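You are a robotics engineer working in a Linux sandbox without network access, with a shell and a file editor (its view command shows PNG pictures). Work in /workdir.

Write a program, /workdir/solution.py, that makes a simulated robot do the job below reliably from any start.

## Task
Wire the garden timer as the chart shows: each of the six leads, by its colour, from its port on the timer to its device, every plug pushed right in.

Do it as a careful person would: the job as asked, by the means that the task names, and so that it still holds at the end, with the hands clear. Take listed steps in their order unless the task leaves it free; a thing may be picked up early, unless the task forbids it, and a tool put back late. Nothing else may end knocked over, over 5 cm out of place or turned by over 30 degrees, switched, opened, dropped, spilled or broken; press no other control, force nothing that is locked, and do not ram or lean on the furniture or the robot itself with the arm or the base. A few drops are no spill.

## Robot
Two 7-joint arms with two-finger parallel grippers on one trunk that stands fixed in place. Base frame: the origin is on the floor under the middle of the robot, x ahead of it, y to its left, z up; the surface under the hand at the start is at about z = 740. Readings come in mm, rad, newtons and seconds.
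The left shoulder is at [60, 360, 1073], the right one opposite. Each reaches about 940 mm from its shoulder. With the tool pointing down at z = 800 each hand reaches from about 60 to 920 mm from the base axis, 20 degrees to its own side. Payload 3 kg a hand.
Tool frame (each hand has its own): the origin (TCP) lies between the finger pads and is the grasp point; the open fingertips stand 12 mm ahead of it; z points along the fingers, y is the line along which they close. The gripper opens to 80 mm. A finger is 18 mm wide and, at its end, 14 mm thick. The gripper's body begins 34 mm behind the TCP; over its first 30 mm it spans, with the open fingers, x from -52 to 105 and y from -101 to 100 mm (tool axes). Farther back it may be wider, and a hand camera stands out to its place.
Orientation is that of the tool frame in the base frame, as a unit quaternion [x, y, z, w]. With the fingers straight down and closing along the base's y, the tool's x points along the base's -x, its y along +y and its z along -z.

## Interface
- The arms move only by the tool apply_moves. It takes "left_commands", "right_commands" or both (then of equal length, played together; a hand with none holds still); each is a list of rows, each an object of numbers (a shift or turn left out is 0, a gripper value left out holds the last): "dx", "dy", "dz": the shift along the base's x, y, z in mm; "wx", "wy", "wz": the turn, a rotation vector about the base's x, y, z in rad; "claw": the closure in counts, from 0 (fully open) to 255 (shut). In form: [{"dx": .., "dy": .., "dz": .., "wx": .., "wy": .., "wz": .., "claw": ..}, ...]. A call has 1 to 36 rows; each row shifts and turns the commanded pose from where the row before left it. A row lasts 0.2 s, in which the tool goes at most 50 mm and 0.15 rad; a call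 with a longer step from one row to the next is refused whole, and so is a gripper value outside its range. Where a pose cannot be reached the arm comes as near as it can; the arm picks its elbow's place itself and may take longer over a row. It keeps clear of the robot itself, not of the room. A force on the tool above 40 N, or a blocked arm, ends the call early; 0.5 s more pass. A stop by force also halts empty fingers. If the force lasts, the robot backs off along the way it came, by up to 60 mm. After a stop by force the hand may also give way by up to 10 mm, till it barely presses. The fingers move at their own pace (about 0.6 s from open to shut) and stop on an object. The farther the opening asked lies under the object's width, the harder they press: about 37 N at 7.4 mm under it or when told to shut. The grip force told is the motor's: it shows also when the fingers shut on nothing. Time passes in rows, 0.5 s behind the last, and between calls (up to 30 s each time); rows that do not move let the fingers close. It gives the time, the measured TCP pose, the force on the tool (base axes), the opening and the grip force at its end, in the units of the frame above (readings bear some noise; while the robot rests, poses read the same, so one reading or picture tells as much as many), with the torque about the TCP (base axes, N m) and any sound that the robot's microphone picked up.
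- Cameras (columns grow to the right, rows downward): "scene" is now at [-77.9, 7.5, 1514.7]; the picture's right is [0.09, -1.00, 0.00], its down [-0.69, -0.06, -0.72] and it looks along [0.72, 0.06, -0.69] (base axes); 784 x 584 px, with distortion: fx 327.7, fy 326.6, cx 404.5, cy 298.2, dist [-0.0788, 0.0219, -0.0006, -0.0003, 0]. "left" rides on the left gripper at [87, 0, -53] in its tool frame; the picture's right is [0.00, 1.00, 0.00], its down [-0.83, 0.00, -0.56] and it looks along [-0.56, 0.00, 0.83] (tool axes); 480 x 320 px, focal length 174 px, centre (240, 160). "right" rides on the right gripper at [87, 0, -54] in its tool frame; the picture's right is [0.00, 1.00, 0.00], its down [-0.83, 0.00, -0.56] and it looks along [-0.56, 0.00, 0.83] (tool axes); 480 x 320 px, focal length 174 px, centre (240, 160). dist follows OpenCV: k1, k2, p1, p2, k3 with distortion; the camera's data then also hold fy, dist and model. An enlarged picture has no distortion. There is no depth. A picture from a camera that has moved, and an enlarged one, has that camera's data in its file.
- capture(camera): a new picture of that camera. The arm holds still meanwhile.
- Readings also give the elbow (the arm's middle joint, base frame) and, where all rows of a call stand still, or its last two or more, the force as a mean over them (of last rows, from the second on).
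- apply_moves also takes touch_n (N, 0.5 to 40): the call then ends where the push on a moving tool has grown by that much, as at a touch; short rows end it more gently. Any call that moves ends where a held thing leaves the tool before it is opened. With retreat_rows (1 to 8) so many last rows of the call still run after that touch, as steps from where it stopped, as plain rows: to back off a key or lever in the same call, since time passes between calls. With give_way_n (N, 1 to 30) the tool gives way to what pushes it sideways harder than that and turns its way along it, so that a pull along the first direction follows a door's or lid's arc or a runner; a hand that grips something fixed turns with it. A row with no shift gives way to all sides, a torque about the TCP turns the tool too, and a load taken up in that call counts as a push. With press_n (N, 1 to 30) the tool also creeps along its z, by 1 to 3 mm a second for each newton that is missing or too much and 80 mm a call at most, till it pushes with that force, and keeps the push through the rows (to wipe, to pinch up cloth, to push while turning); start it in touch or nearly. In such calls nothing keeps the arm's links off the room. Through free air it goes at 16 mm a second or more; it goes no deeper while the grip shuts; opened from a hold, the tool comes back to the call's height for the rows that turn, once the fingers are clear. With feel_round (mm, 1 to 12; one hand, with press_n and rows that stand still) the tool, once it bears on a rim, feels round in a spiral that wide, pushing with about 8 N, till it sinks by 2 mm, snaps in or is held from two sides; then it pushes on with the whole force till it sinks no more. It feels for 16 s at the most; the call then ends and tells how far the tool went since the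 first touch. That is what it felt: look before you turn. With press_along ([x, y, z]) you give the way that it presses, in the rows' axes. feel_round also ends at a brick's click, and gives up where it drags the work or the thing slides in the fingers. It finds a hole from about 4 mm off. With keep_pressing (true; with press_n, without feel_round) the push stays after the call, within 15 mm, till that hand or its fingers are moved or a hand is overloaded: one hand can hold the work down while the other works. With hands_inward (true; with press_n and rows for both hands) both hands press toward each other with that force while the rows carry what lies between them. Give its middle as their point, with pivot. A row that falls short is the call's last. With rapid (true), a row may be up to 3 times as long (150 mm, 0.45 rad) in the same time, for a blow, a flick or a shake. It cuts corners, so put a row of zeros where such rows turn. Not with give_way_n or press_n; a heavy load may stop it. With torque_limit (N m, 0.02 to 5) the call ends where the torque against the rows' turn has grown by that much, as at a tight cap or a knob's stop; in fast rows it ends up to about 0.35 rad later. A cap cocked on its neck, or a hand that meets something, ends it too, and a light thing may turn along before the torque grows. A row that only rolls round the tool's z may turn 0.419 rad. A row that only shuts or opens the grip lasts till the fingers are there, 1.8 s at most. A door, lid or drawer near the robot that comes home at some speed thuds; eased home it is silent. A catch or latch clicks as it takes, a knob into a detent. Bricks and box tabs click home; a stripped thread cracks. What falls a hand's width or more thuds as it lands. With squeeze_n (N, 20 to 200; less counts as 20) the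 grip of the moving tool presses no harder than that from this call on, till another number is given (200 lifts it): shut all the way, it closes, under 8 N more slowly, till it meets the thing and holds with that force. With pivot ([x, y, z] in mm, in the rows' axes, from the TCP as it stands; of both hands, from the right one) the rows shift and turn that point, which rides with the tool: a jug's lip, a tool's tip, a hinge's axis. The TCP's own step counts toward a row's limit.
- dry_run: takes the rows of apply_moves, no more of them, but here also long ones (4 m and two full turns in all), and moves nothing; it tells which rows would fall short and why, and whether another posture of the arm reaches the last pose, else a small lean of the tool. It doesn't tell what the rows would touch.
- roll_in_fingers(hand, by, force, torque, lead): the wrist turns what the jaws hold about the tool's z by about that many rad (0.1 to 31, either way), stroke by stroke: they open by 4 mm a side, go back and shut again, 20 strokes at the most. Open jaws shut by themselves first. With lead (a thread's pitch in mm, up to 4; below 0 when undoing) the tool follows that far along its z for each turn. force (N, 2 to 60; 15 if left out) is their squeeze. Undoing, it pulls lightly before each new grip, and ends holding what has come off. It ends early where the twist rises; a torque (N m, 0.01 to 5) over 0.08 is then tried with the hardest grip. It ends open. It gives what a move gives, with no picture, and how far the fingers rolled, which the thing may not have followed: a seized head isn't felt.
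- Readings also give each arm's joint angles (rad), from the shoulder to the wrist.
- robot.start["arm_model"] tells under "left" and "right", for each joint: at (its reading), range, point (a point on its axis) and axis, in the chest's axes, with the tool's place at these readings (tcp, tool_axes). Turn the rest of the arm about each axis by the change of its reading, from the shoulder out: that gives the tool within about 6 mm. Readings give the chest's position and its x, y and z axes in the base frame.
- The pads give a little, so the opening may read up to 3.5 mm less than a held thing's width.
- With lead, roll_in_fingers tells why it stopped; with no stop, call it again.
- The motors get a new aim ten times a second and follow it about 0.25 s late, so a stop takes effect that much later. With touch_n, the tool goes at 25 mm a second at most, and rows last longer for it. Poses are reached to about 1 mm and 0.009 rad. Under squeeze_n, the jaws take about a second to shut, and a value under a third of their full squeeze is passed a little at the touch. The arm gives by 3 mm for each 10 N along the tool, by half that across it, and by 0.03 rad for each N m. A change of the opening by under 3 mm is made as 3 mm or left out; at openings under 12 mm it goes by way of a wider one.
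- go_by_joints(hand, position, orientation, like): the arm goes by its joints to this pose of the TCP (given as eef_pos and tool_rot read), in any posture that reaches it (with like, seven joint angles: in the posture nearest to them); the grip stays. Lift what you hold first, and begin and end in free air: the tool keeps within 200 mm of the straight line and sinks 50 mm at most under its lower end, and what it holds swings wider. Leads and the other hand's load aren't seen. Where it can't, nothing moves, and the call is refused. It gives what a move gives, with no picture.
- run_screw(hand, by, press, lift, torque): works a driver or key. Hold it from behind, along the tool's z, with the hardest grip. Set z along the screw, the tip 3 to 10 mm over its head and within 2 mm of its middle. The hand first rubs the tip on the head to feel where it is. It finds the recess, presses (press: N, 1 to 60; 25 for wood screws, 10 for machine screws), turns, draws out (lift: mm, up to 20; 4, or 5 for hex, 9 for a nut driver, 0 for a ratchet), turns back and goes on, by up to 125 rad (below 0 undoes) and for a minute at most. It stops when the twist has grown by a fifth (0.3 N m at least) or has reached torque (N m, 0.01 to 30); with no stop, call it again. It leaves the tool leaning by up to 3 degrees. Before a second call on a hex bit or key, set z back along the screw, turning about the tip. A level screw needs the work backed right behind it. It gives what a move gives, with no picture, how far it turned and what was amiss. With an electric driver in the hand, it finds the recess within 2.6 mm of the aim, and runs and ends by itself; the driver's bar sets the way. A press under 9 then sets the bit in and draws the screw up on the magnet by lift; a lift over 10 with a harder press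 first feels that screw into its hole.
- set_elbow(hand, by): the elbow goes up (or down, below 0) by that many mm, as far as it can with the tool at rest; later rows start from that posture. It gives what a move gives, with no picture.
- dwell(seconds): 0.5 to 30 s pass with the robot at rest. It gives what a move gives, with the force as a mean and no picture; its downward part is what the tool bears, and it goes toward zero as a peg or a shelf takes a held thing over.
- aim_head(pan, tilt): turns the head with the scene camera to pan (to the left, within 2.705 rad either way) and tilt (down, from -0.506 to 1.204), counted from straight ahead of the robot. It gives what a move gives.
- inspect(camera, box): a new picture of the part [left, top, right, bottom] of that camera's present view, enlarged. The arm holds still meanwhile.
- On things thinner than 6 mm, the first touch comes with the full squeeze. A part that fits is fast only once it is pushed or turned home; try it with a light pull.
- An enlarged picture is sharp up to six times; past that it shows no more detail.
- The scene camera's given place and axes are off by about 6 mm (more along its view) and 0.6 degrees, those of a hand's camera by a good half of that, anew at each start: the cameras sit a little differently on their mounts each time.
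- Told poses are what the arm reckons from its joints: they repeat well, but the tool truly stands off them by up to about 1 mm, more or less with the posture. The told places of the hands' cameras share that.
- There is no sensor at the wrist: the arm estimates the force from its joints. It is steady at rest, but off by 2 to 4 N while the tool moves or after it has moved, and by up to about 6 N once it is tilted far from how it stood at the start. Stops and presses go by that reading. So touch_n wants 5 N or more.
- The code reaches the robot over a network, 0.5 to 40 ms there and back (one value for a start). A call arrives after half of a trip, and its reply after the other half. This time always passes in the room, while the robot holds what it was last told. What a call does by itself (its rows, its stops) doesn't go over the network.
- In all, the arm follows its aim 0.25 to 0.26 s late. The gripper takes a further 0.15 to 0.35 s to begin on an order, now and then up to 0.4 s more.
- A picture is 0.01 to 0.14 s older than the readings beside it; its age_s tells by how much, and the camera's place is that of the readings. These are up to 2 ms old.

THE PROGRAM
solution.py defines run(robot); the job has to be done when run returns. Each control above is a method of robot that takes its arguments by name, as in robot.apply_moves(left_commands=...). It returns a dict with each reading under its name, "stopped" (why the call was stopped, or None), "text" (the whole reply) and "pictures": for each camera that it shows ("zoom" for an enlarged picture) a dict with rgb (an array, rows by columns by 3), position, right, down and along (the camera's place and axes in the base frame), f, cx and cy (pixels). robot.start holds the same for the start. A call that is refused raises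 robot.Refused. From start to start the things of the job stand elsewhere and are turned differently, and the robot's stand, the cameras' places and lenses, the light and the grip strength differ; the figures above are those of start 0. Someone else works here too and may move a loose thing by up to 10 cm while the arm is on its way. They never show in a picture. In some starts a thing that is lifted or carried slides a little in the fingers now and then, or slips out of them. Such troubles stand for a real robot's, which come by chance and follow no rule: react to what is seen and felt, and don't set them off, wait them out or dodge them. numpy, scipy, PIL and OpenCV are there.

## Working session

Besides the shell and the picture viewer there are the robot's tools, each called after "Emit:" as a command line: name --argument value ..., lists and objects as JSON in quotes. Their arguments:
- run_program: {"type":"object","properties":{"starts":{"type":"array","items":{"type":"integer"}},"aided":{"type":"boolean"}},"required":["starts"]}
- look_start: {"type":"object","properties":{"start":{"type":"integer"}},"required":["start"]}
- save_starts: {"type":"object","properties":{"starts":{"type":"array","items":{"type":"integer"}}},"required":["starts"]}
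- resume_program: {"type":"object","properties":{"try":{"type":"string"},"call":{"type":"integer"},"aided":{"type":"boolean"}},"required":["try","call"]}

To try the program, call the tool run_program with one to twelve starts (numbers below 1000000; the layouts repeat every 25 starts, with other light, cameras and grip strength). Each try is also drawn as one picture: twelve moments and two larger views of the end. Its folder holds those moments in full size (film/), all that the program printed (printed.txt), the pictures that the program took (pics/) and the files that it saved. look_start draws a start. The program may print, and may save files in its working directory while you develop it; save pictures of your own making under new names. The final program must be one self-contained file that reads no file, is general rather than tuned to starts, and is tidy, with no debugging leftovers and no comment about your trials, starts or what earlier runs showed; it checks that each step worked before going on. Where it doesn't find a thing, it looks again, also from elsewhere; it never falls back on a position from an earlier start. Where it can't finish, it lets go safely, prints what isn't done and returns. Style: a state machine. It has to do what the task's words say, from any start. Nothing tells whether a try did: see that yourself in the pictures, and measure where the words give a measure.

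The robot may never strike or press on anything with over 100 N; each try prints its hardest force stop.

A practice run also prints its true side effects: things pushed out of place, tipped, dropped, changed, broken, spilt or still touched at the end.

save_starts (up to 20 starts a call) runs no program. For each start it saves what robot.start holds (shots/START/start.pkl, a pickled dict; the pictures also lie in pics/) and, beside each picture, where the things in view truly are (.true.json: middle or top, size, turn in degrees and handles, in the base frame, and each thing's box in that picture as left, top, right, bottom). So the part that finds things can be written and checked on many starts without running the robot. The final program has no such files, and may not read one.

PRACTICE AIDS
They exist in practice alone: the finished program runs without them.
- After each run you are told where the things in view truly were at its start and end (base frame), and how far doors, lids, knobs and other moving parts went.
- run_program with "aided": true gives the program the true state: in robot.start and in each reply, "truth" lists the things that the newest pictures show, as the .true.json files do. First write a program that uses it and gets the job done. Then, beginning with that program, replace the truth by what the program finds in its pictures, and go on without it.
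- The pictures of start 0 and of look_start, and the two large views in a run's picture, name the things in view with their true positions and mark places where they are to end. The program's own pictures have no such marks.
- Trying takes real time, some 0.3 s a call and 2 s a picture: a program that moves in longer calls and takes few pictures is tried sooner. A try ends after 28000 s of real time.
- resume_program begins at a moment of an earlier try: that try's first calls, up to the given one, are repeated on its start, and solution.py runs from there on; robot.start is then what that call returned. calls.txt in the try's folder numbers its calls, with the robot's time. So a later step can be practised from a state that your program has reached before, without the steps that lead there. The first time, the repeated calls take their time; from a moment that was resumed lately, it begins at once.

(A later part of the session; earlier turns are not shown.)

View /workdir/dev/v/a.png

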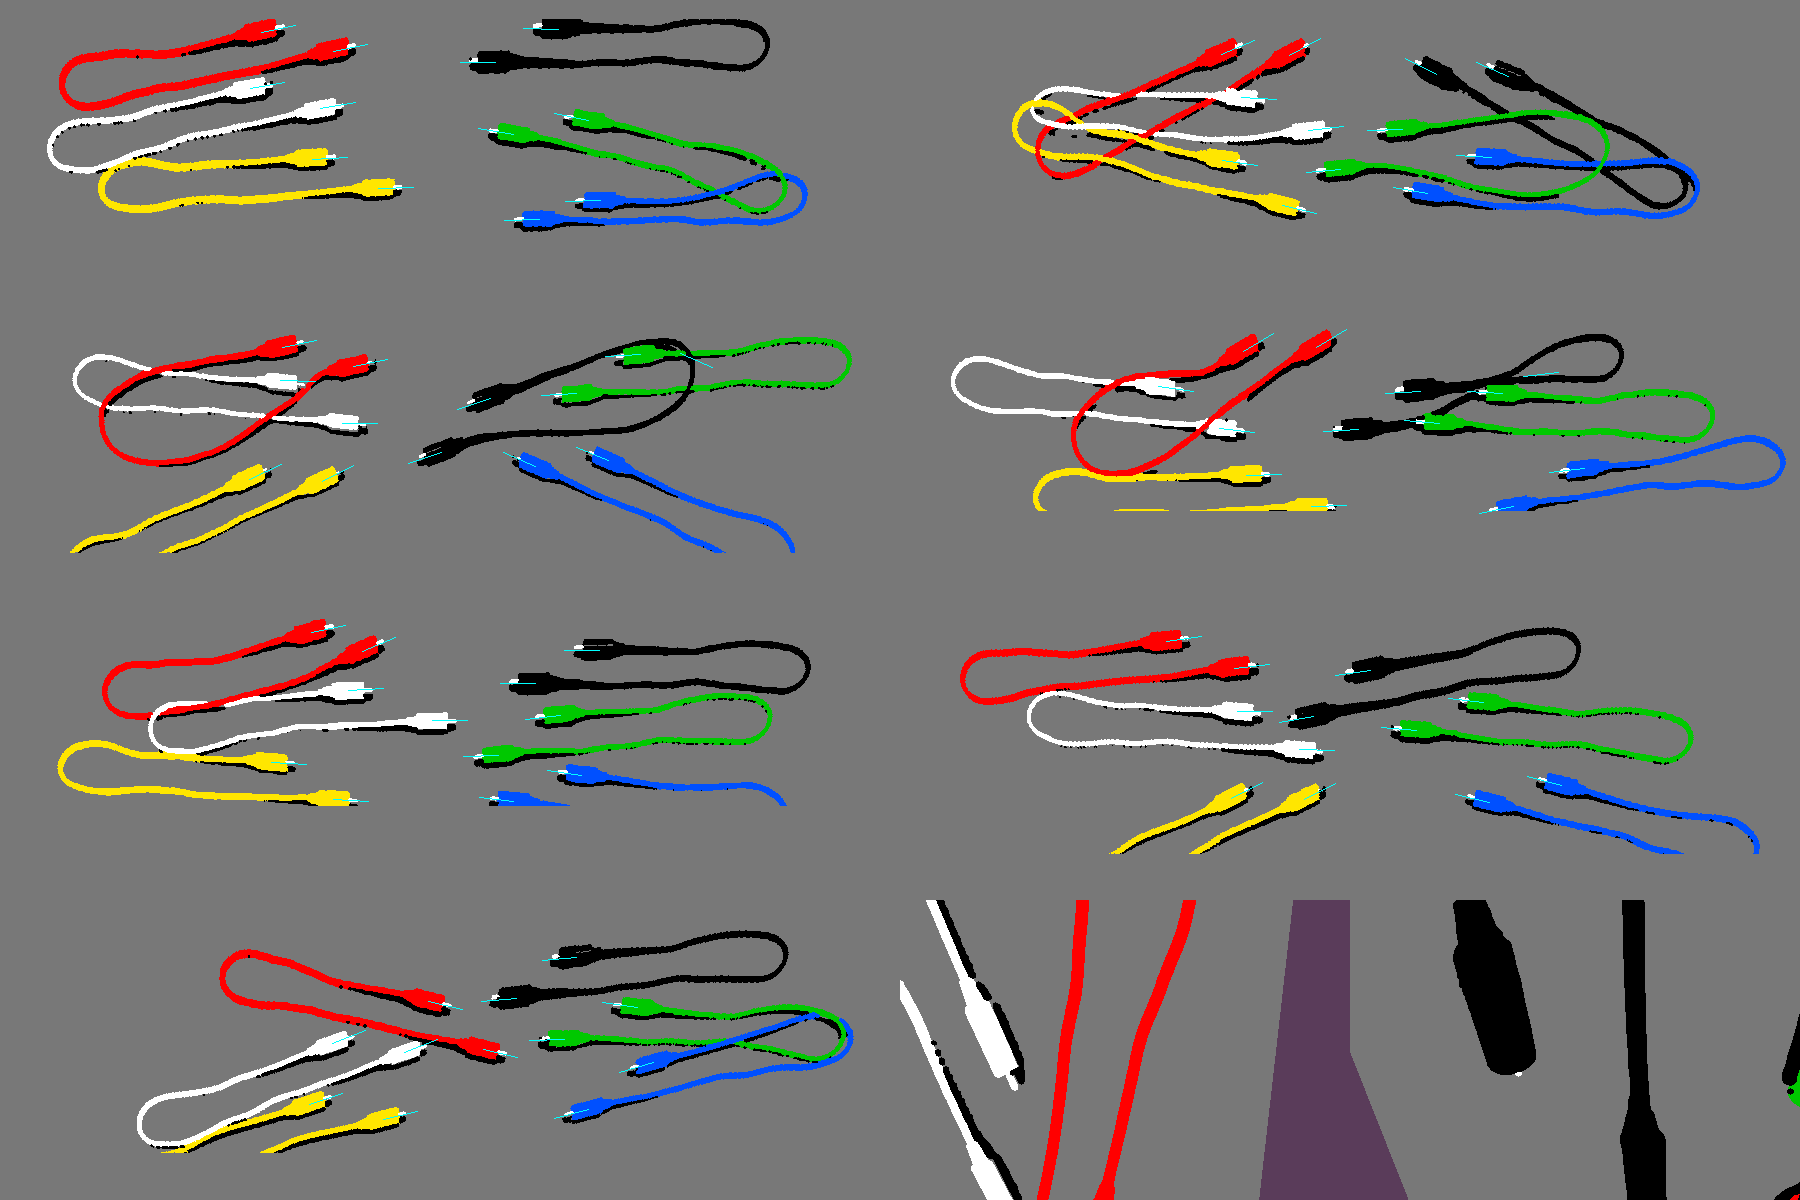

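```bash
cd /workdir && ls dev runs shots && cat dev/p1.py
```

```text
dev:
ba.py
ba0.pkl
base.py
e1.py
e2.py
e3.py
e4.py
e5.py
m1.py
ms.py
ms2.py
p1.py
p2.py
t1.py
t2.py
td.py
util.py
v

runs:
002_start1
003_start0
004_start0
005_start0
006_start0
007_start0
008_start0
009_start2
010_start1
010_start11
010_start3
010_start5
010_start7
010_start8

shots:
0
1
10
11
2
3
4
5
6
7
8
9
"""Wire the garden timer: plug both ends of the six leads into the sockets that the chart names.

All work is done in the board's frame: its origin lies on the table under the middle of the
timer's front, x points into the sockets, y runs along them to the left, z is up. Units: mm, degrees.
"""
import itertools
from collections import namedtuple

import cv2
import numpy as np
from scipy.optimize import least_squares, minimize
from scipy.spatial.transform import Rotation

# The board: each socket's place along its front, and the chart.
SOCKETS = {'HEDGE': 325, 'LAWN': 247, 'BEANS': 169, 'ZONE 1': 90, 'ZONE 2': 54, 'ZONE 3': 18,
           'ZONE 4': -18, 'RAIN': -54, 'POWER': -90, '24 V': -169, 'ROSES': -247, 'SENSOR': -325}
CHART = {'green': ('ZONE 1', 'LAWN'), 'yellow': ('ZONE 2', 'HEDGE'), 'red': ('ZONE 3', 'ROSES'),
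         'blue': ('ZONE 4', 'BEANS'), 'white': ('RAIN', 'SENSOR'), 'black': ('POWER', '24 V')}
COLOURS = list(CHART)
SOCKET_Z = 48.0
HOLES = np.array([[0.0, y, SOCKET_Z] for y in SOCKETS.values()])

# A plug, measured along its axis from the middle of its body.
RADIUS, HALF_BODY, PIN_END, TAIL_END = 6.0, 15.5, 24.0, -26.0

# The robot.
TABLE_Z = 740.0
SIDE = {'left': 1, 'right': -1}
SHOULDER = np.array([60.0, 360.0, 1073.0])
PARK = np.array([450.0, 470.0, 1000.0])
TOOL_DOWN = np.diag([-1.0, 1.0, -1.0])
ROW_MM, ROW_RAD, MAX_ROWS = 45.0, 0.14, 36


class Setback(Exception):
    """A step did not work; the text says what was seen or felt."""


# ---------------------------------------------------------------- geometry

def unit(v):
    return v / np.linalg.norm(v)


def wrap(angle):
    return (angle + 180.0) % 360.0 - 180.0


def direction(heading, pitch=0.0):
    heading, pitch = np.radians(heading), np.radians(pitch)
    return np.array([np.cos(heading) * np.cos(pitch), np.sin(heading) * np.cos(pitch), np.sin(pitch)])


def tool_axes(yaw, tilt=0.0, roll=0.0):
    """Fingers down and the camera behind; tilt points the fingers ahead, roll to the left."""
    return Rotation.from_euler('ZXY', [yaw, roll, -tilt], degrees=True).as_matrix() @ TOOL_DOWN


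def pose(point, yaw=0.0, tilt=0.0, roll=0.0):
    return np.array([*point, yaw, tilt, roll], float)


def raised(target, by):
    return target + [0, 0, by, 0, 0, 0]


def box_corners(xs, ys, zs):
    return np.array(list(itertools.product(xs, ys, zs)), float)


def disc(radius):
    return cv2.getStructuringElement(cv2.MORPH_ELLIPSE, (2 * radius + 1, 2 * radius + 1))


class Frame:
    """A frame that stands upright in the base frame."""

    def __init__(self, origin=(0.0, 0.0, TABLE_Z), yaw=0.0):
        self.origin, self.yaw = np.array(origin, float), yaw
        self.axes = Rotation.from_euler('z', yaw, degrees=True).as_matrix()

    def from_base(self, points):
        return (points - self.origin) @ self.axes

    def to_base(self, points):
        return points @ self.axes.T + self.origin


class View:
    """A picture with its camera's place in a frame; fix corrects the mount and the focal length."""

    def __init__(self, picture, frame, fix):
        told = np.column_stack([picture['right'], picture['down'], picture['along']])
        self.picture, self.rgb = picture, picture['rgb']
        self.position = frame.from_base(picture['position'] + told @ fix[:3])
        self.axes = frame.axes.T @ told @ Rotation.from_rotvec(fix[3:6]).as_matrix()
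        self.f = picture['f'] * (1 + fix[6])
        self.centre = np.array([picture['cx'], picture['cy']]) - 0.5
        self.size = np.array(self.rgb.shape[1::-1])

    def depth(self, points):
        return (points - self.position) @ self.axes[:, 2]

    def project(self, points):
        local = (points - self.position) @ self.axes
        return self.centre + self.f * local[..., :2] / np.maximum(local[..., 2:], 1.0)

    def sample(self, points, image=None):
        """The picture's values at a grid of points, and which of the points it shows."""
        uv = np.clip(self.project(points), -10, 5000).astype(np.float32)
        shown = np.all((uv >= 0) & (uv <= self.size - 1), axis=-1)
        image = self.rgb if image is None else image
        return cv2.remap(image, uv, None, cv2.INTER_LINEAR, borderMode=cv2.BORDER_REPLICATE), shown


def plane(xs, ys, zs):
    """A grid of points; one of the three coordinates is a single number."""
    return np.stack(np.meshgrid(xs, ys, zs, indexing='ij'), axis=-1).squeeze().astype(np.float32)


# ---------------------------------------------------------------- the robot

class Rig:
    """Moves, readings and pictures, all in the present frame."""

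    def __init__(self, robot):
        self.robot, self.reading, self.frame = robot, robot.start, Frame()
        self.fix = {camera: np.zeros(7) for camera in ('scene', *SIDE)}
        self.yaw = dict.fromkeys(SIDE, 0.0)
        self.lens = dict(robot.start['pictures'])
        self.mount = {}
        for hand in SIDE:
            view = self.view(hand, self.lens[hand])
            tcp, axes = self.tool(hand)
            self.mount[hand] = (view.position - tcp) @ axes, axes.T @ view.axes

    def tool(self, hand):
        axes = self.frame.axes.T @ Rotation.from_quat(self.reading[hand + '_tool_rot']).as_matrix()
        return self.frame.from_base(np.array(self.reading[hand + '_eef_pos'])), axes

    def pose(self, hand):
        tcp, axes = self.tool(hand)
        yaw, roll, lean = Rotation.from_matrix(axes @ TOOL_DOWN).as_euler('ZXY', degrees=True)
        return pose(tcp, self.yaw[hand] + wrap(yaw - self.yaw[hand]), -lean, roll)

    def force(self, hand):
        return np.array(self.reading[hand + '_contact_force']) @ self.frame.axes

    def gap(self, hand):
        return self.reading[hand + '_finger_gap']

    def shoulder(self, hand):
        return self.frame.from_base(SHOULDER * [1, SIDE[hand], 1])

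    def parked(self, hand):
        return pose(self.frame.from_base(PARK * [1, SIDE[hand], 1]))

    def row(self, shift=(0, 0, 0), turn=(0, 0, 0)):
        values = np.concatenate([self.frame.axes @ shift, self.frame.axes @ turn])
        return dict(zip(('dx', 'dy', 'dz', 'wx', 'wy', 'wz'), map(float, values)))

    def rows_through(self, hand, targets, step):
        rows, last = [], self.pose(hand)
        for target in targets:
            change = target - last
            count = max(np.linalg.norm(change[:3]) / step, np.radians(np.abs(change[3:]).sum()) / ROW_RAD)
            count = max(1, int(np.ceil(count)))
            for stage in np.linspace(last, target, count + 1)[1:]:
                turn = Rotation.from_matrix(tool_axes(*stage[3:]) @ tool_axes(*last[3:]).T).as_rotvec()
                rows.append(self.row(stage[:3] - last[:3], turn))
                last = stage
        return rows

    def play(self, rows, **options):
        """Plays the rows of one or both hands; tells why the arms stopped early, if they did."""
        length = max(map(len, rows.values()))
        rows = {hand: own + [self.row()] * (length - len(own)) for hand, own in rows.items()}
        for first in range(0, length, MAX_ROWS):
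            part = {hand + '_commands': own[first:first + MAX_ROWS] for hand, own in rows.items()}
            self.reading = self.robot.apply_moves(**part, **options)
            for hand in rows:
                turned = sum(row['wz'] for row in part[hand + '_commands'])
                self.yaw[hand] += np.degrees(turned) / 2
                self.yaw[hand] = self.pose(hand)[3]
            if self.reading['stopped']:
                break
        return self.reading['stopped']

    def move(self, hand, *targets, gap=None, step=ROW_MM, **options):
        """Takes one hand through the poses, with the fingers going to the gap if one is given."""
        rows = self.rows_through(hand, targets, step) + [self.row()]
        if gap is not None:
            rows[0]['claw'] = claw_for(gap)
        return self.play({hand: rows}, **options)

    def move_both(self, targets):
        return self.play({hand: self.rows_through(hand, way, ROW_MM) + [self.row()] for hand, way in targets.items()})

    def set_gap(self, hand, gap):
        self.play({hand: [dict(self.row(), claw=claw_for(gap))]})

    def view(self, camera, picture):
        return View(picture, self.frame, self.fix[camera])

    def aim_head(self, pan, tilt):
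        self.reading = self.robot.aim_head(pan=float(pan), tilt=float(tilt))
        self.lens['scene'] = self.robot.capture(camera='scene')['pictures']['scene']

    def look(self, camera, points):
        """An enlarged picture of the part of the camera's view that holds these points."""
        lens = self.view(camera, self.lens[camera])
        if camera in SIDE:
            tcp, axes = self.tool(camera)
            lens.position, lens.axes = tcp + axes @ self.mount[camera][0], axes @ self.mount[camera][1]
        rays = (lens.project(np.array(points, float)) - lens.centre) / lens.f
        k1, k2 = self.lens[camera].get('dist', (0, 0))[:2]
        spread = np.minimum((rays ** 2).sum(axis=1, keepdims=True), 2.0)
        uv = np.clip(lens.centre + lens.f * rays * (1 + k1 * spread + k2 * spread ** 2), 0, lens.size)
        size = lens.size * np.clip((np.ptp(uv, axis=0) / lens.size).max(), 1 / 6, 1)
        corner = np.clip((uv.min(axis=0) + uv.max(axis=0) - size) / 2, 0, lens.size - size)
        box = [int(round(v)) for v in (*corner, *(corner + size))]
        return self.view(camera, self.robot.inspect(camera=camera, box=box)['pictures']['zoom'])


def claw_for(gap):
    return int(round(255 * (1 - gap / 80.0)))


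# ---------------------------------------------------------------- finding the board

def dark_dots(view, xs, ys):
    """Places at the sockets' height where the picture shows a small dark dot on a light ground."""
    grid = plane(xs, ys, SOCKET_Z)
    rgb, shown = view.sample(grid)
    grey = cv2.GaussianBlur(rgb.astype(np.float32).mean(axis=2), (0, 0), 1.0)
    ring = np.zeros((15, 15), np.uint8)
    cv2.ellipse(ring, (7, 7), (6, 7), 0, 0, 360, 1)
    contrast = 1 - grey / (cv2.erode(grey, ring) + 1)
    peaks = (contrast > 0.3) & (contrast == cv2.dilate(contrast, disc(4))) & shown
    return grid[peaks][:, :2]


def match_board(dots):
    """The board's frame, from the row of dots that is spaced like its sockets; None if there is none."""
    best, best_count = None, 8
    span = SOCKETS['ZONE 1'] - SOCKETS['POWER']
    for left, right in itertools.permutations(dots, 2):
        along = (left - right) / span
        if abs(np.linalg.norm(along) - 1) < 0.04 and along[1] > 0.8:
            expected = (left + right) / 2 + HOLES[:, 1:2] * along
            count = (np.linalg.norm(expected[:, None] - dots, axis=2).min(axis=1) < 5).sum()
            if count > best_count:
                best_count = count
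                best = Frame([*(left + right) / 2, TABLE_Z], np.degrees(np.arctan2(-along[0], along[1])))
    return best


def find_holes(view, doubt):
    """The pixels of the sockets that a view shows, each within doubt mm of where it is expected."""
    pitch, rim = 0.25, 24
    radii = np.hypot(*np.mgrid[-rim:rim + 1, -rim:rim + 1]) * pitch
    dot, within = np.clip(radii - 2.7, 0, 1).astype(np.float32), (radii < 6).astype(np.float32)
    shifts = np.arange(-doubt, doubt + pitch / 2, pitch)
    offsets = np.arange(-doubt - rim * pitch, doubt + (rim + 0.5) * pitch, pitch)
    grey = view.rgb.astype(np.float32).mean(axis=2)
    likeness = {}
    for index, hole in enumerate(HOLES):
        patch, shown = view.sample(hole + plane(0, offsets, offsets), grey)
        if shown.mean() > 0.5 and view.f / view.depth(hole) > 1.0:
            match = np.nan_to_num(cv2.matchTemplate(patch, dot, cv2.TM_CCOEFF_NORMED, mask=within), posinf=0)
            whole = cv2.erode(shown.astype(np.uint8), np.ones(dot.shape, np.uint8))[rim:-rim, rim:-rim]
            likeness[index] = np.clip(match, 0, 1) * whole
    if not likeness:
        return []
    votes = sum(cv2.dilate(match, disc(10)) ** 6 for match in likeness.values())
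    common = np.unravel_index(cv2.GaussianBlur(votes, (0, 0), 4).argmax(), votes.shape)
    near = np.hypot(shifts[:, None] - shifts[common[0]], shifts - shifts[common[1]]) < 5
    found = []
    for index, match in likeness.items():
        row, column = np.unravel_index((match * near).argmax(), match.shape)
        if match[row, column] > 0.88:
            found.append((index, view.project(HOLES[index] + [0, shifts[row], shifts[column]])))
    return found


def adjust(rig, sightings):
    """Fits the board's place and all cameras' errors to the sightings; gives the typical miss in mm."""
    cameras = list(rig.fix)
    spread = np.concatenate([[6, 6, 12, .012, .012, .012, .01] if c == 'scene' else [4, 4, 6, .006, .006, .006, .01]
                             for c in cameras])

    def unpack(values):
        return Frame(values[:3], values[3]), dict(zip(cameras, (values[4:] * spread).reshape(-1, 7)))

    def misses(values):
        frame, fix = unpack(values)
        parts = []
        for camera, picture, found in sightings:
            view, holes = View(picture, frame, fix[camera]), HOLES[[index for index, _ in found]]
            parts.append(((view.project(holes) - [uv for _, uv in found]) * view.depth(holes)[:, None] / view.f).ravel())
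        return np.concatenate(parts)

    first = np.concatenate([rig.frame.origin, [rig.frame.yaw], np.zeros(len(spread))])
    fit = least_squares(lambda v: np.concatenate([misses(v) / 0.5, v[4:]]), first, loss='soft_l1', x_scale='jac')
    rig.frame, rig.fix = unpack(fit.x)
    return np.median(np.abs(misses(fit.x)))
```

```bash
cd /workdir && cat dev/p2.py && cat dev/e5.py && cat dev/t2.py && cat dev/util.py
```

```text
# ---------------------------------------------------------------- seeing the leads

Plug = namedtuple('Plug', 'colour centre heading pitch score')
HUES = {'red': (335, 18), 'yellow': (36, 72), 'green': (85, 175), 'blue': (190, 260)}
UNSEEN = 255


def bit(colour):
    return 1 << COLOURS.index(colour)


def finger_solids(gap):
    """The corners of the convex parts of both fingers, in the tool's frame."""
    tip = box_corners((-9, 9), (gap / 2, gap / 2 + 14), (-6, 12))
    arm = np.vstack([box_corners((-9, 9), (gap / 2 + 8, gap / 2 + 14), (-6,)),
                     box_corners((-11, 11), (gap / 2 + 10, gap / 2 + 26), (-22, -36))])
    return [solid * [1, side, 1] for solid in (tip, arm) for side in (1, -1)]


def hand_mask(view, tcp, axes, gap, margin):
    """Where a hand camera's picture shows the hand itself."""
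    mask = np.zeros(view.rgb.shape[:2], np.uint8)
    for solid in finger_solids(gap) + [box_corners((-52, 22), (-100, 100), (-34, -50))]:
        outline = cv2.convexHull(np.clip(view.project(tcp + solid @ axes.T), -4000, 4000).astype(np.int32))
        cv2.fillConvexPoly(mask, outline, 1)
    return cv2.dilate(mask, disc(max(1, int(margin * view.f / view.depth(tcp))))) > 0


def table_points(view):
    """The point of the table's plane behind each pixel."""
    uv = np.stack(np.meshgrid(*map(np.arange, view.size)), axis=-1)
    rays = (np.dstack([(uv - view.centre) / view.f, np.ones(uv.shape[:2])]) @ view.axes.T).astype(np.float32)
    return view.position + rays * (view.position[2] / np.maximum(-rays[..., 2:], 0.02))


def ground_colour(rgb, on_table, sigma):
    """The bare table's colour at each pixel, with its soft shadows."""
    size = rgb.shape[1::-1]
    small_size = (size[0] // 4, size[1] // 4)
    small = cv2.resize(rgb, small_size, interpolation=cv2.INTER_AREA)
    usable = cv2.resize(on_table.astype(np.float32), small_size, interpolation=cv2.INTER_AREA) > 0.99
    overall = np.median(small[usable] if usable.sum() > 50 else small.reshape(-1, 3), axis=0)
    ground = np.broadcast_to(overall, small.shape)
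    for width, band in ((2.5, 0.35), (1.4, 0.22), (1.0, 0.16), (1.0, 0.13)):
        ratio = np.log(small / ground)
        weight = (usable & (np.abs(ratio.mean(axis=2)) < band) & (np.ptp(ratio, axis=2) < 0.16)).astype(np.float32)
        spread = min(width * sigma / 4, 25)
        total = cv2.GaussianBlur(small * weight[..., None], (0, 0), spread) + 0.01 * ground
        ground = total / (cv2.GaussianBlur(weight, (0, 0), spread)[..., None] + 0.01)
    return cv2.resize(ground.astype(np.float32), size, interpolation=cv2.INTER_LINEAR)


class Sight:
    """A view sorted pixel by pixel: a bit for each lead's colour, 0 for bare table, UNSEEN for the rest."""

    def __init__(self, view, edge, hand=None):
        self.view = view
        self.hand = np.zeros(view.rgb.shape[:2], bool) if hand is None else hand_mask(view, *hand, margin=1.2)
        points = table_points(view)
        on_table = (points[..., 0] > edge + 2) & (points[..., 0] < -13) & (np.abs(points[..., 1]) < 560) & ~self.hand
        middle = points[tuple(view.size[::-1] // 2)]
        self.scale = view.f / min(np.linalg.norm(middle - view.position), 2.5 * view.position[2])
        rgb = cv2.GaussianBlur(view.rgb.astype(np.float32), (0, 0), 0.7) + 4
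        self.ratio = rgb / ground_colour(rgb, on_table, 11 * self.scale)
        hue, saturation, value = cv2.split(cv2.cvtColor(self.ratio, cv2.COLOR_RGB2HSV))
        self.light = self.ratio.mean(axis=2)
        vivid = (saturation > 0.36) & (value > 0.5)
        self.masks = {colour: vivid & ((hue - low) % 360 < (high - low) % 360) for colour, (low, high) in HUES.items()}
        self.masks['white'] = (saturation < 0.2) & (self.light > 1.2)
        self.masks['black'] = (saturation < 0.36) & (value < 0.57)
        bits = sum(mask.astype(np.uint8) * np.uint8(bit(colour)) for colour, mask in self.masks.items())
        self.bits = np.where(on_table, widened(bits, max(1, round(0.8 * self.scale))), np.uint8(UNSEEN))
        self.soft = {}

    def likeness(self, colour):
        if colour not in self.soft:
            mask = self.masks[colour].astype(np.float32)
            if colour in ('black', 'white'):
                mask[self.hand] = 0.5 if colour == 'black' else mask[self.hand]
            self.soft[colour] = cv2.GaussianBlur(mask, (0, 0), max(0.8, 0.45 * self.scale))
        return self.soft[colour]


def widened(bits, radius):
    return sum(cv2.dilate(bits & np.uint8(bit(colour)), disc(radius)) for colour in COLOURS)


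def plug_outline():
    """Points on a plug's outline: along the axis, across it, toward the eye; and the way out at each."""
    points = []
    for side in (1, -1):
        points += [(along, side * RADIUS, 0, 0, side, 0) for along in np.linspace(-14.5, 14, 8)]
        points += [(along, side * width, 0, 0, side, 0) for along, width in ((-20, 3.6), (-23, 3.3), (-25.5, 3.05))]
        points += [(along, side * 2.0, 0, 0, side, 0) for along in (-30, -34)]
        for end, angles in ((1, (8, 22, 36, 50, 64)), (-1, (48, 58, 68))):
            for across, up in zip(np.sin(np.radians(angles)), np.cos(np.radians(angles))):
                points.append((end * HALF_BODY, side * RADIUS * across, RADIUS * up, end, side * across * 0.5, up * 0.5))
    return np.array(points)


OUTLINE = plug_outline()


def outline_scores(sights, colour, poses, band):
    """How well plugs at these poses (x, y, z, heading, pitch) fill the colour's outline in the sights."""
    centre, axis = poses[:, None, :3], direction(poses[:, 3], poses[:, 4]).T[:, None]
    scores, weights = np.zeros(len(poses)), np.zeros(len(poses))
    for sight in sights:
        eye = sight.view.position - centre
        ahead = (eye * axis).sum(axis=2, keepdims=True)
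        toward = eye - ahead * axis
        distance = np.linalg.norm(toward, axis=2, keepdims=True)
        toward = toward / distance
        across = np.cross(axis, toward)
        bulge = toward * np.sign(OUTLINE[:, 3:4]) * np.sign(OUTLINE[:, :1] - ahead)
        rim = centre + OUTLINE[:, :1] * axis + OUTLINE[:, 1:2] * across + OUTLINE[:, 2:3] * bulge
        out = OUTLINE[:, 3:4] * axis + OUTLINE[:, 4:5] * across + OUTLINE[:, 5:] * bulge
        inner, shown = sight.view.sample(rim - min(band, 2.0) * out, sight.likeness(colour))
        outer, also = sight.view.sample(rim + band * out, sight.likeness(colour))
        seen = shown & also
        scores += ((inner - outer) * seen).sum(axis=1)
        weights += np.maximum(seen.sum(axis=1), 0.8 * len(OUTLINE) * (seen[:1].mean() > 0.3))
    return scores / np.maximum(weights, 1)


def fit_plug(sights, guess, spread, bands=(2.5, 1.2)):
    """The plug near the guess; spread is the doubt along, across, up, in heading and in pitch."""
    axes = Frame(yaw=guess.heading).axes
    first = np.array([*guess.centre, guess.heading, guess.pitch])
    spread, rng = np.array(spread, float), np.random.default_rng(0)

    def poses(steps):
        shifts = steps * spread
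        return first + np.column_stack([shifts[:, :3] @ axes.T, shifts[:, 3:]])

    mean, cloud = np.zeros(5), np.eye(5)
    for band in bands:
        for _ in range(5):
            steps = mean + np.vstack([np.zeros(5), rng.normal(size=(300, 5)) @ np.linalg.cholesky(cloud).T])
            merit = outline_scores(sights, guess.colour, poses(steps), band) - 0.012 * (steps ** 2).sum(axis=1)
            best = steps[np.argsort(-merit)[:24]]
            cloud = (best - mean).T @ (best - mean) / len(best) + 1e-4 * np.eye(5)
            mean = best.mean(axis=0)
    found = poses(mean[None])
    return Plug(guess.colour, found[0, :3], wrap(found[0, 3]), found[0, 4],
                outline_scores(sights, guess.colour, found, 2.0)[0])


class TableMap:
    """What lies on the table before the board: the cells that all sights show in one lead's colour."""
    LEVELS = np.array([2.0, 6.0, 10.0, 14.0, 18.0, 23.0, 28.0, 33.0, 38.0, 43.0, 48.0, 53.0])

    def __init__(self, sights, low, high):
        self.sights, self.low = sights, np.array(low, float)
        self.shape = tuple(np.round(np.subtract(high, low)).astype(int))
        layers = []
        for level in self.LEVELS:
            slices = np.array([self.slice(sight, level) for sight in sights])
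            layers.append(np.bitwise_and.reduce(slices))
            if level == self.LEVELS[0]:
                self.known = layers[0] != UNSEEN
            eyes = {tuple(np.round(sight.view.position / 10)) for sight in sights}
            count = sum(np.any([part != UNSEEN for part, sight in zip(slices, sights)
                                if tuple(np.round(sight.view.position / 10)) == eye], axis=0) for eye in eyes)
            layers[-1][count < (1 if level < 8 else 2)] = 0
        self.layers = np.array(layers)
        self.top = ((self.layers > 0) * self.LEVELS[:, None, None]).max(axis=0)

    def slice(self, sight, level):
        view = sight.view
        lens = np.array([[view.f, 0, view.centre[0]], [0, view.f, view.centre[1]], [0, 0, 1]])
        onto = np.column_stack([[0, 1, 0], [1, 0, 0], np.append(self.low, level) - view.position])
        return cv2.warpPerspective(sight.bits, lens @ view.axes.T @ onto, self.shape[::-1],
                                   flags=cv2.INTER_NEAREST | cv2.WARP_INVERSE_MAP, borderValue=UNSEEN)

    def at(self, image, points, outside=0):
        cells = np.round(points[..., :2] - self.low).astype(int)
        inside = np.all((cells >= 0) & (cells < self.shape), axis=-1)
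        cells = np.clip(cells, 0, np.array(self.shape) - 1)
        return np.where(inside, image[..., cells[..., 0], cells[..., 1]], outside)

    def cells(self, colour, up_to=np.inf):
        return np.any(self.layers[self.LEVELS <= up_to] & bit(colour), axis=0)

    def plugs(self, colour, most):
        """The loose plugs of one colour, the clearest first."""
        seeds = []
        for level, layer in zip(self.LEVELS[1:8], self.layers[1:8]):
            bulk = cv2.GaussianBlur((layer & bit(colour) > 0).astype(np.float32), (0, 0), 5)
            peaks = (bulk > 0.58) & (bulk == cv2.dilate(bulk, disc(6)))
            seeds += [(bulk[tuple(cell)] - level / 150, np.append(self.low + cell, level)) for cell in np.argwhere(peaks)]
        places = []
        for _, point in sorted(seeds, key=lambda seed: -seed[0]):
            if len(places) < 8 and all(np.linalg.norm(point - place) > 16 for place in places):
                places.append(point)
        found = []
        for plug in sorted((self.plug_near(colour, place) for place in places), key=lambda plug: -plug.score):
            if plug.score > 0.5 and not any(overlap(plug, other) for other in found):
                found.append(plug)
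        return found[:most]

    def plug_near(self, colour, point):
        sights = [sight for sight in self.sights if sight.view.sample(point[None, None])[1].all()]
        poses = np.array([[*point + along * direction(heading), heading, 0]
                          for heading in range(0, 360, 10) for along in range(-12, 13, 4)])
        best = poses[outline_scores(sights, colour, poses, 3.0).argmax()]
        return fit_plug(sights, Plug(colour, best[:3], best[3], 0.0, 0.0), (3, 2.5, 2, 7, 3 if point[2] < 12 else 10))


def overlap(plug, other):
    offset = other.centre - plug.centre
    axis = direction(plug.heading, plug.pitch)
    return np.linalg.norm(offset - np.clip(offset @ axis, -28, 22) * axis) < 9


def table_edge(view):
    """How far before the board the table ends: the first step in brightness that runs along it."""
    xs = np.arange(-170.0, -340.0, -1.0)
    rgb, shown = view.sample(plane(xs, np.arange(-150.0, 151.0, 3.0), 0))
    light = np.log(np.median(rgb.astype(np.float32).mean(axis=2), axis=1) + 4)
    steps = np.abs(light[5:] - light[:-5]) * (shown[5:].mean(axis=1) > 0.5)
    if steps.max() < 0.05:
        raise Setback("the table's edge isn't seen")
    first = np.argmax(steps > min(0.07, 0.7 * steps.max()))
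    return xs[first + steps[first:first + 6].argmax()] - 2.5

import pickle,time
def run(robot):
    rig=Rig(robot); t0=time.time()
    for h in SIDE: rig.yaw[h]=0
    rig.move_both({h:[rig.parked(h)] for h in SIDE})
    views=[rig.look('scene',box_corners((650,950),(y-230,y+230),(SOCKET_Z,))) for y in (-330,0,330)]
    dots=np.vstack([dark_dots(v,np.arange(620,980.),np.arange(y-200,y+200.)) for v,y in zip(views,(-330,0,330))])
    rig.frame=match_board(dots); print(len(dots),rig.frame.origin,rig.frame.yaw)
    shots=[('scene',v.picture) for v in views]
    for yaw,tilt,dist,z in ((0,15,170,200),(30,20,110,110),(0,35,130,120),(-30,20,110,110),(0,0,75,125)):
        rig.move_both({h:[pose(np.array([0,200*s,z])-dist*direction(yaw),yaw,tilt)] for h,s in SIDE.items()})
        for h,s in SIDE.items():
            for a,b in ((0,190),(150,345)):
                shots.append((h,rig.look(h,box_corners((0,),(a*s,b*s),(25,70))).picture))
    for doubt in (18,5):
        S=[(c,p,find_holes(rig.view(c,p),doubt if c!='scene' else 10)) for c,p in shots]
        S=[s for s in S if s[2]]
        m=adjust(rig,S)
        print({c:sum(len(s[2]) for s in S if s[0]==c) for c in rig.fix},round(m,2),rig.frame.origin.round(1),round(rig.frame.yaw,2),time.time()-t0)
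    for c in rig.fix: print(c,(rig.fix[c]*[1,1,1,1000,1000,1000,100]).round(1))
    rig.move_both({h:[rig.parked(h)] for h in SIDE})
    tiles=[rig.look('scene',box_corners((-290,10),(y-170,y+170),(0,))) for y in (-310,0,310)]
    tops=[]
    for h,s in SIDE.items():
        for x in (-80,-180):
            c=np.array([x,100*s,6]); yaw=-90*s
            rig.move(h,pose(c+60*direction(yaw)+[0,0,150],yaw,-10),gap=24)
            tops.append((h,rig.pose(h),rig.gap(h),rig.look(h,c+box_corners((-70,70),(-70,70),(0,)))))
            rig.move(h,pose(c+[0,0,85],yaw,14))
            tops.append((h,rig.pose(h),rig.gap(h),rig.look(h,c+box_corners((-50,50),(-50,50),(0,)))))
        rig.move(h,rig.parked(h))
    pickle.dump(dict(frame=(rig.frame.origin,rig.frame.yaw),fix=rig.fix,tiles=[v.picture for v in tiles],tops=[(h,p,g,v.picture) for h,p,g,v in tops]),open('log.pkl','wb'))
from util import *
exec(open('p1.py').read()+open('p2.py').read())
import time,sys
PAL=np.array([[0,200,0],[255,230,0],[255,0,0],[0,80,255],[255,255,255],[0,0,0]])
def paint(bits):
    im=np.full(bits.shape+(3,),120,np.uint8)
    for i in range(6): im[(bits>>i)&1>0]=PAL[i]
    im[bits==255]=(90,60,90); return im
if __name__=='__main__':
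  ims=[]
  for run in ('009_start2','010_start1','010_start3','010_start5','010_start7','010_start8','010_start11'):
    D=pickle.load(open(f'../runs/{run}/log.pkl','rb')); fr=Frame(*D['frame']); t0=time.time()
    V=[View(p,fr,D['fix']['scene']) for p in D['tiles']]
    e=table_edge(V[1])
    S=[Sight(v,e) for v in V]
    for h,p,g,pic in D['tops']:
        S.append(Sight(View(pic,fr,D['fix'][h]),e,(p[:3],tool_axes(*p[3:]),g)))
    t1=time.time()
    M=TableMap(S[:3],(-300,-520),(0,520)); t2=time.time()
    T=json.load(open(f'../shots/{run.split("start")[1]}/pics/000_scene.true.json'))['things']
    im=paint(M.layers[1]); o=[]
    for c in COLOURS:
        for pl in M.plugs(c,3):
            tr=[fr.from_base(np.array(t['centre'])) for t in T if t['name']==c+' plug']
            d=min((pl.centre-t for t in tr),key=np.linalg.norm) if tr else pl.centre*0
            near=[s for s in S[3:] if s.view.sample(pl.centre+plane((-20,20),(-20,20),0))[1].all()]
            o.append(f'{c[:3]} {pl.score:.2f} {np.linalg.norm(d):.1f}')
            if near:
                q=fit_plug(near,pl,(2,2,1.5,5,3)); d=q.centre-pl.centre+d; o[-1]+=f'[{q.score:.2f} {d.round(1) if tr else ""} p{q.pitch:.0f} h{q.heading-pl.heading:.0f}]'
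            a=(pl.centre[:2]-M.low)[::-1]; b=a+direction(pl.heading)[1::-1]*35
            cv2.line(im,tuple(a.astype(int)),tuple(b.astype(int)),(0,255,255),1)
    print(run,e,round(t1-t0,1),round(t2-t1,1),round(time.time()-t2,1),'; '.join(o))
    ims.append(im[::-1,::-1][:,70:-70])
  ims.append(np.hstack([paint(S[i].bits)[10:310,:450] for i in (3,8)]))
  grid(ims,2,'v/a.png')
import json,cv2,numpy as np,pickle,glob
def load(p):
    p=p.replace('.png','').replace('.json','')
    c=json.load(open(p+'.json'))
    for k in ('position','right','down','along'): c[k]=np.array(c[k],float)
    c['rgb']=cv2.imread(p+'.png')[...,::-1].copy()
    return c
def ray(c,u,v):
    d=c['right']*(u-c['cx'])/c['f']+c['down']*(v-c['cy'])/c.get('fy',c['f'])+c['along']
    return d/np.linalg.norm(d)
def onz(c,u,v,z):
    d=ray(c,u,v); return c['position']+d*(z-c['position'][2])/d[2]
def tri(obs):
    A=np.zeros((3,3));b=np.zeros(3)
    for c,u,v in obs:
        d=ray(c,u,v);M=np.eye(3)-np.outer(d,d);A+=M;b+=M@c['position']
    return np.linalg.solve(A,b)
def grid(ims,n,path,s=1):
    h=max(i.shape[0] for i in ims);w=max(i.shape[1] for i in ims)
    ims=[cv2.copyMakeBorder(np.ascontiguousarray(i),0,h-i.shape[0],0,w-i.shape[1],cv2.BORDER_CONSTANT) for i in ims]
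    while len(ims)%n: ims.append(np.zeros_like(ims[0]))
    m=np.vstack([np.hstack(ims[i:i+n]) for i in range(0,len(ims),n)])
    if s!=1: m=cv2.resize(m,None,fx=s,fy=s,interpolation=cv2.INTER_CUBIC if s>1 else cv2.INTER_AREA)
    cv2.imwrite(path,m[...,::-1])
```

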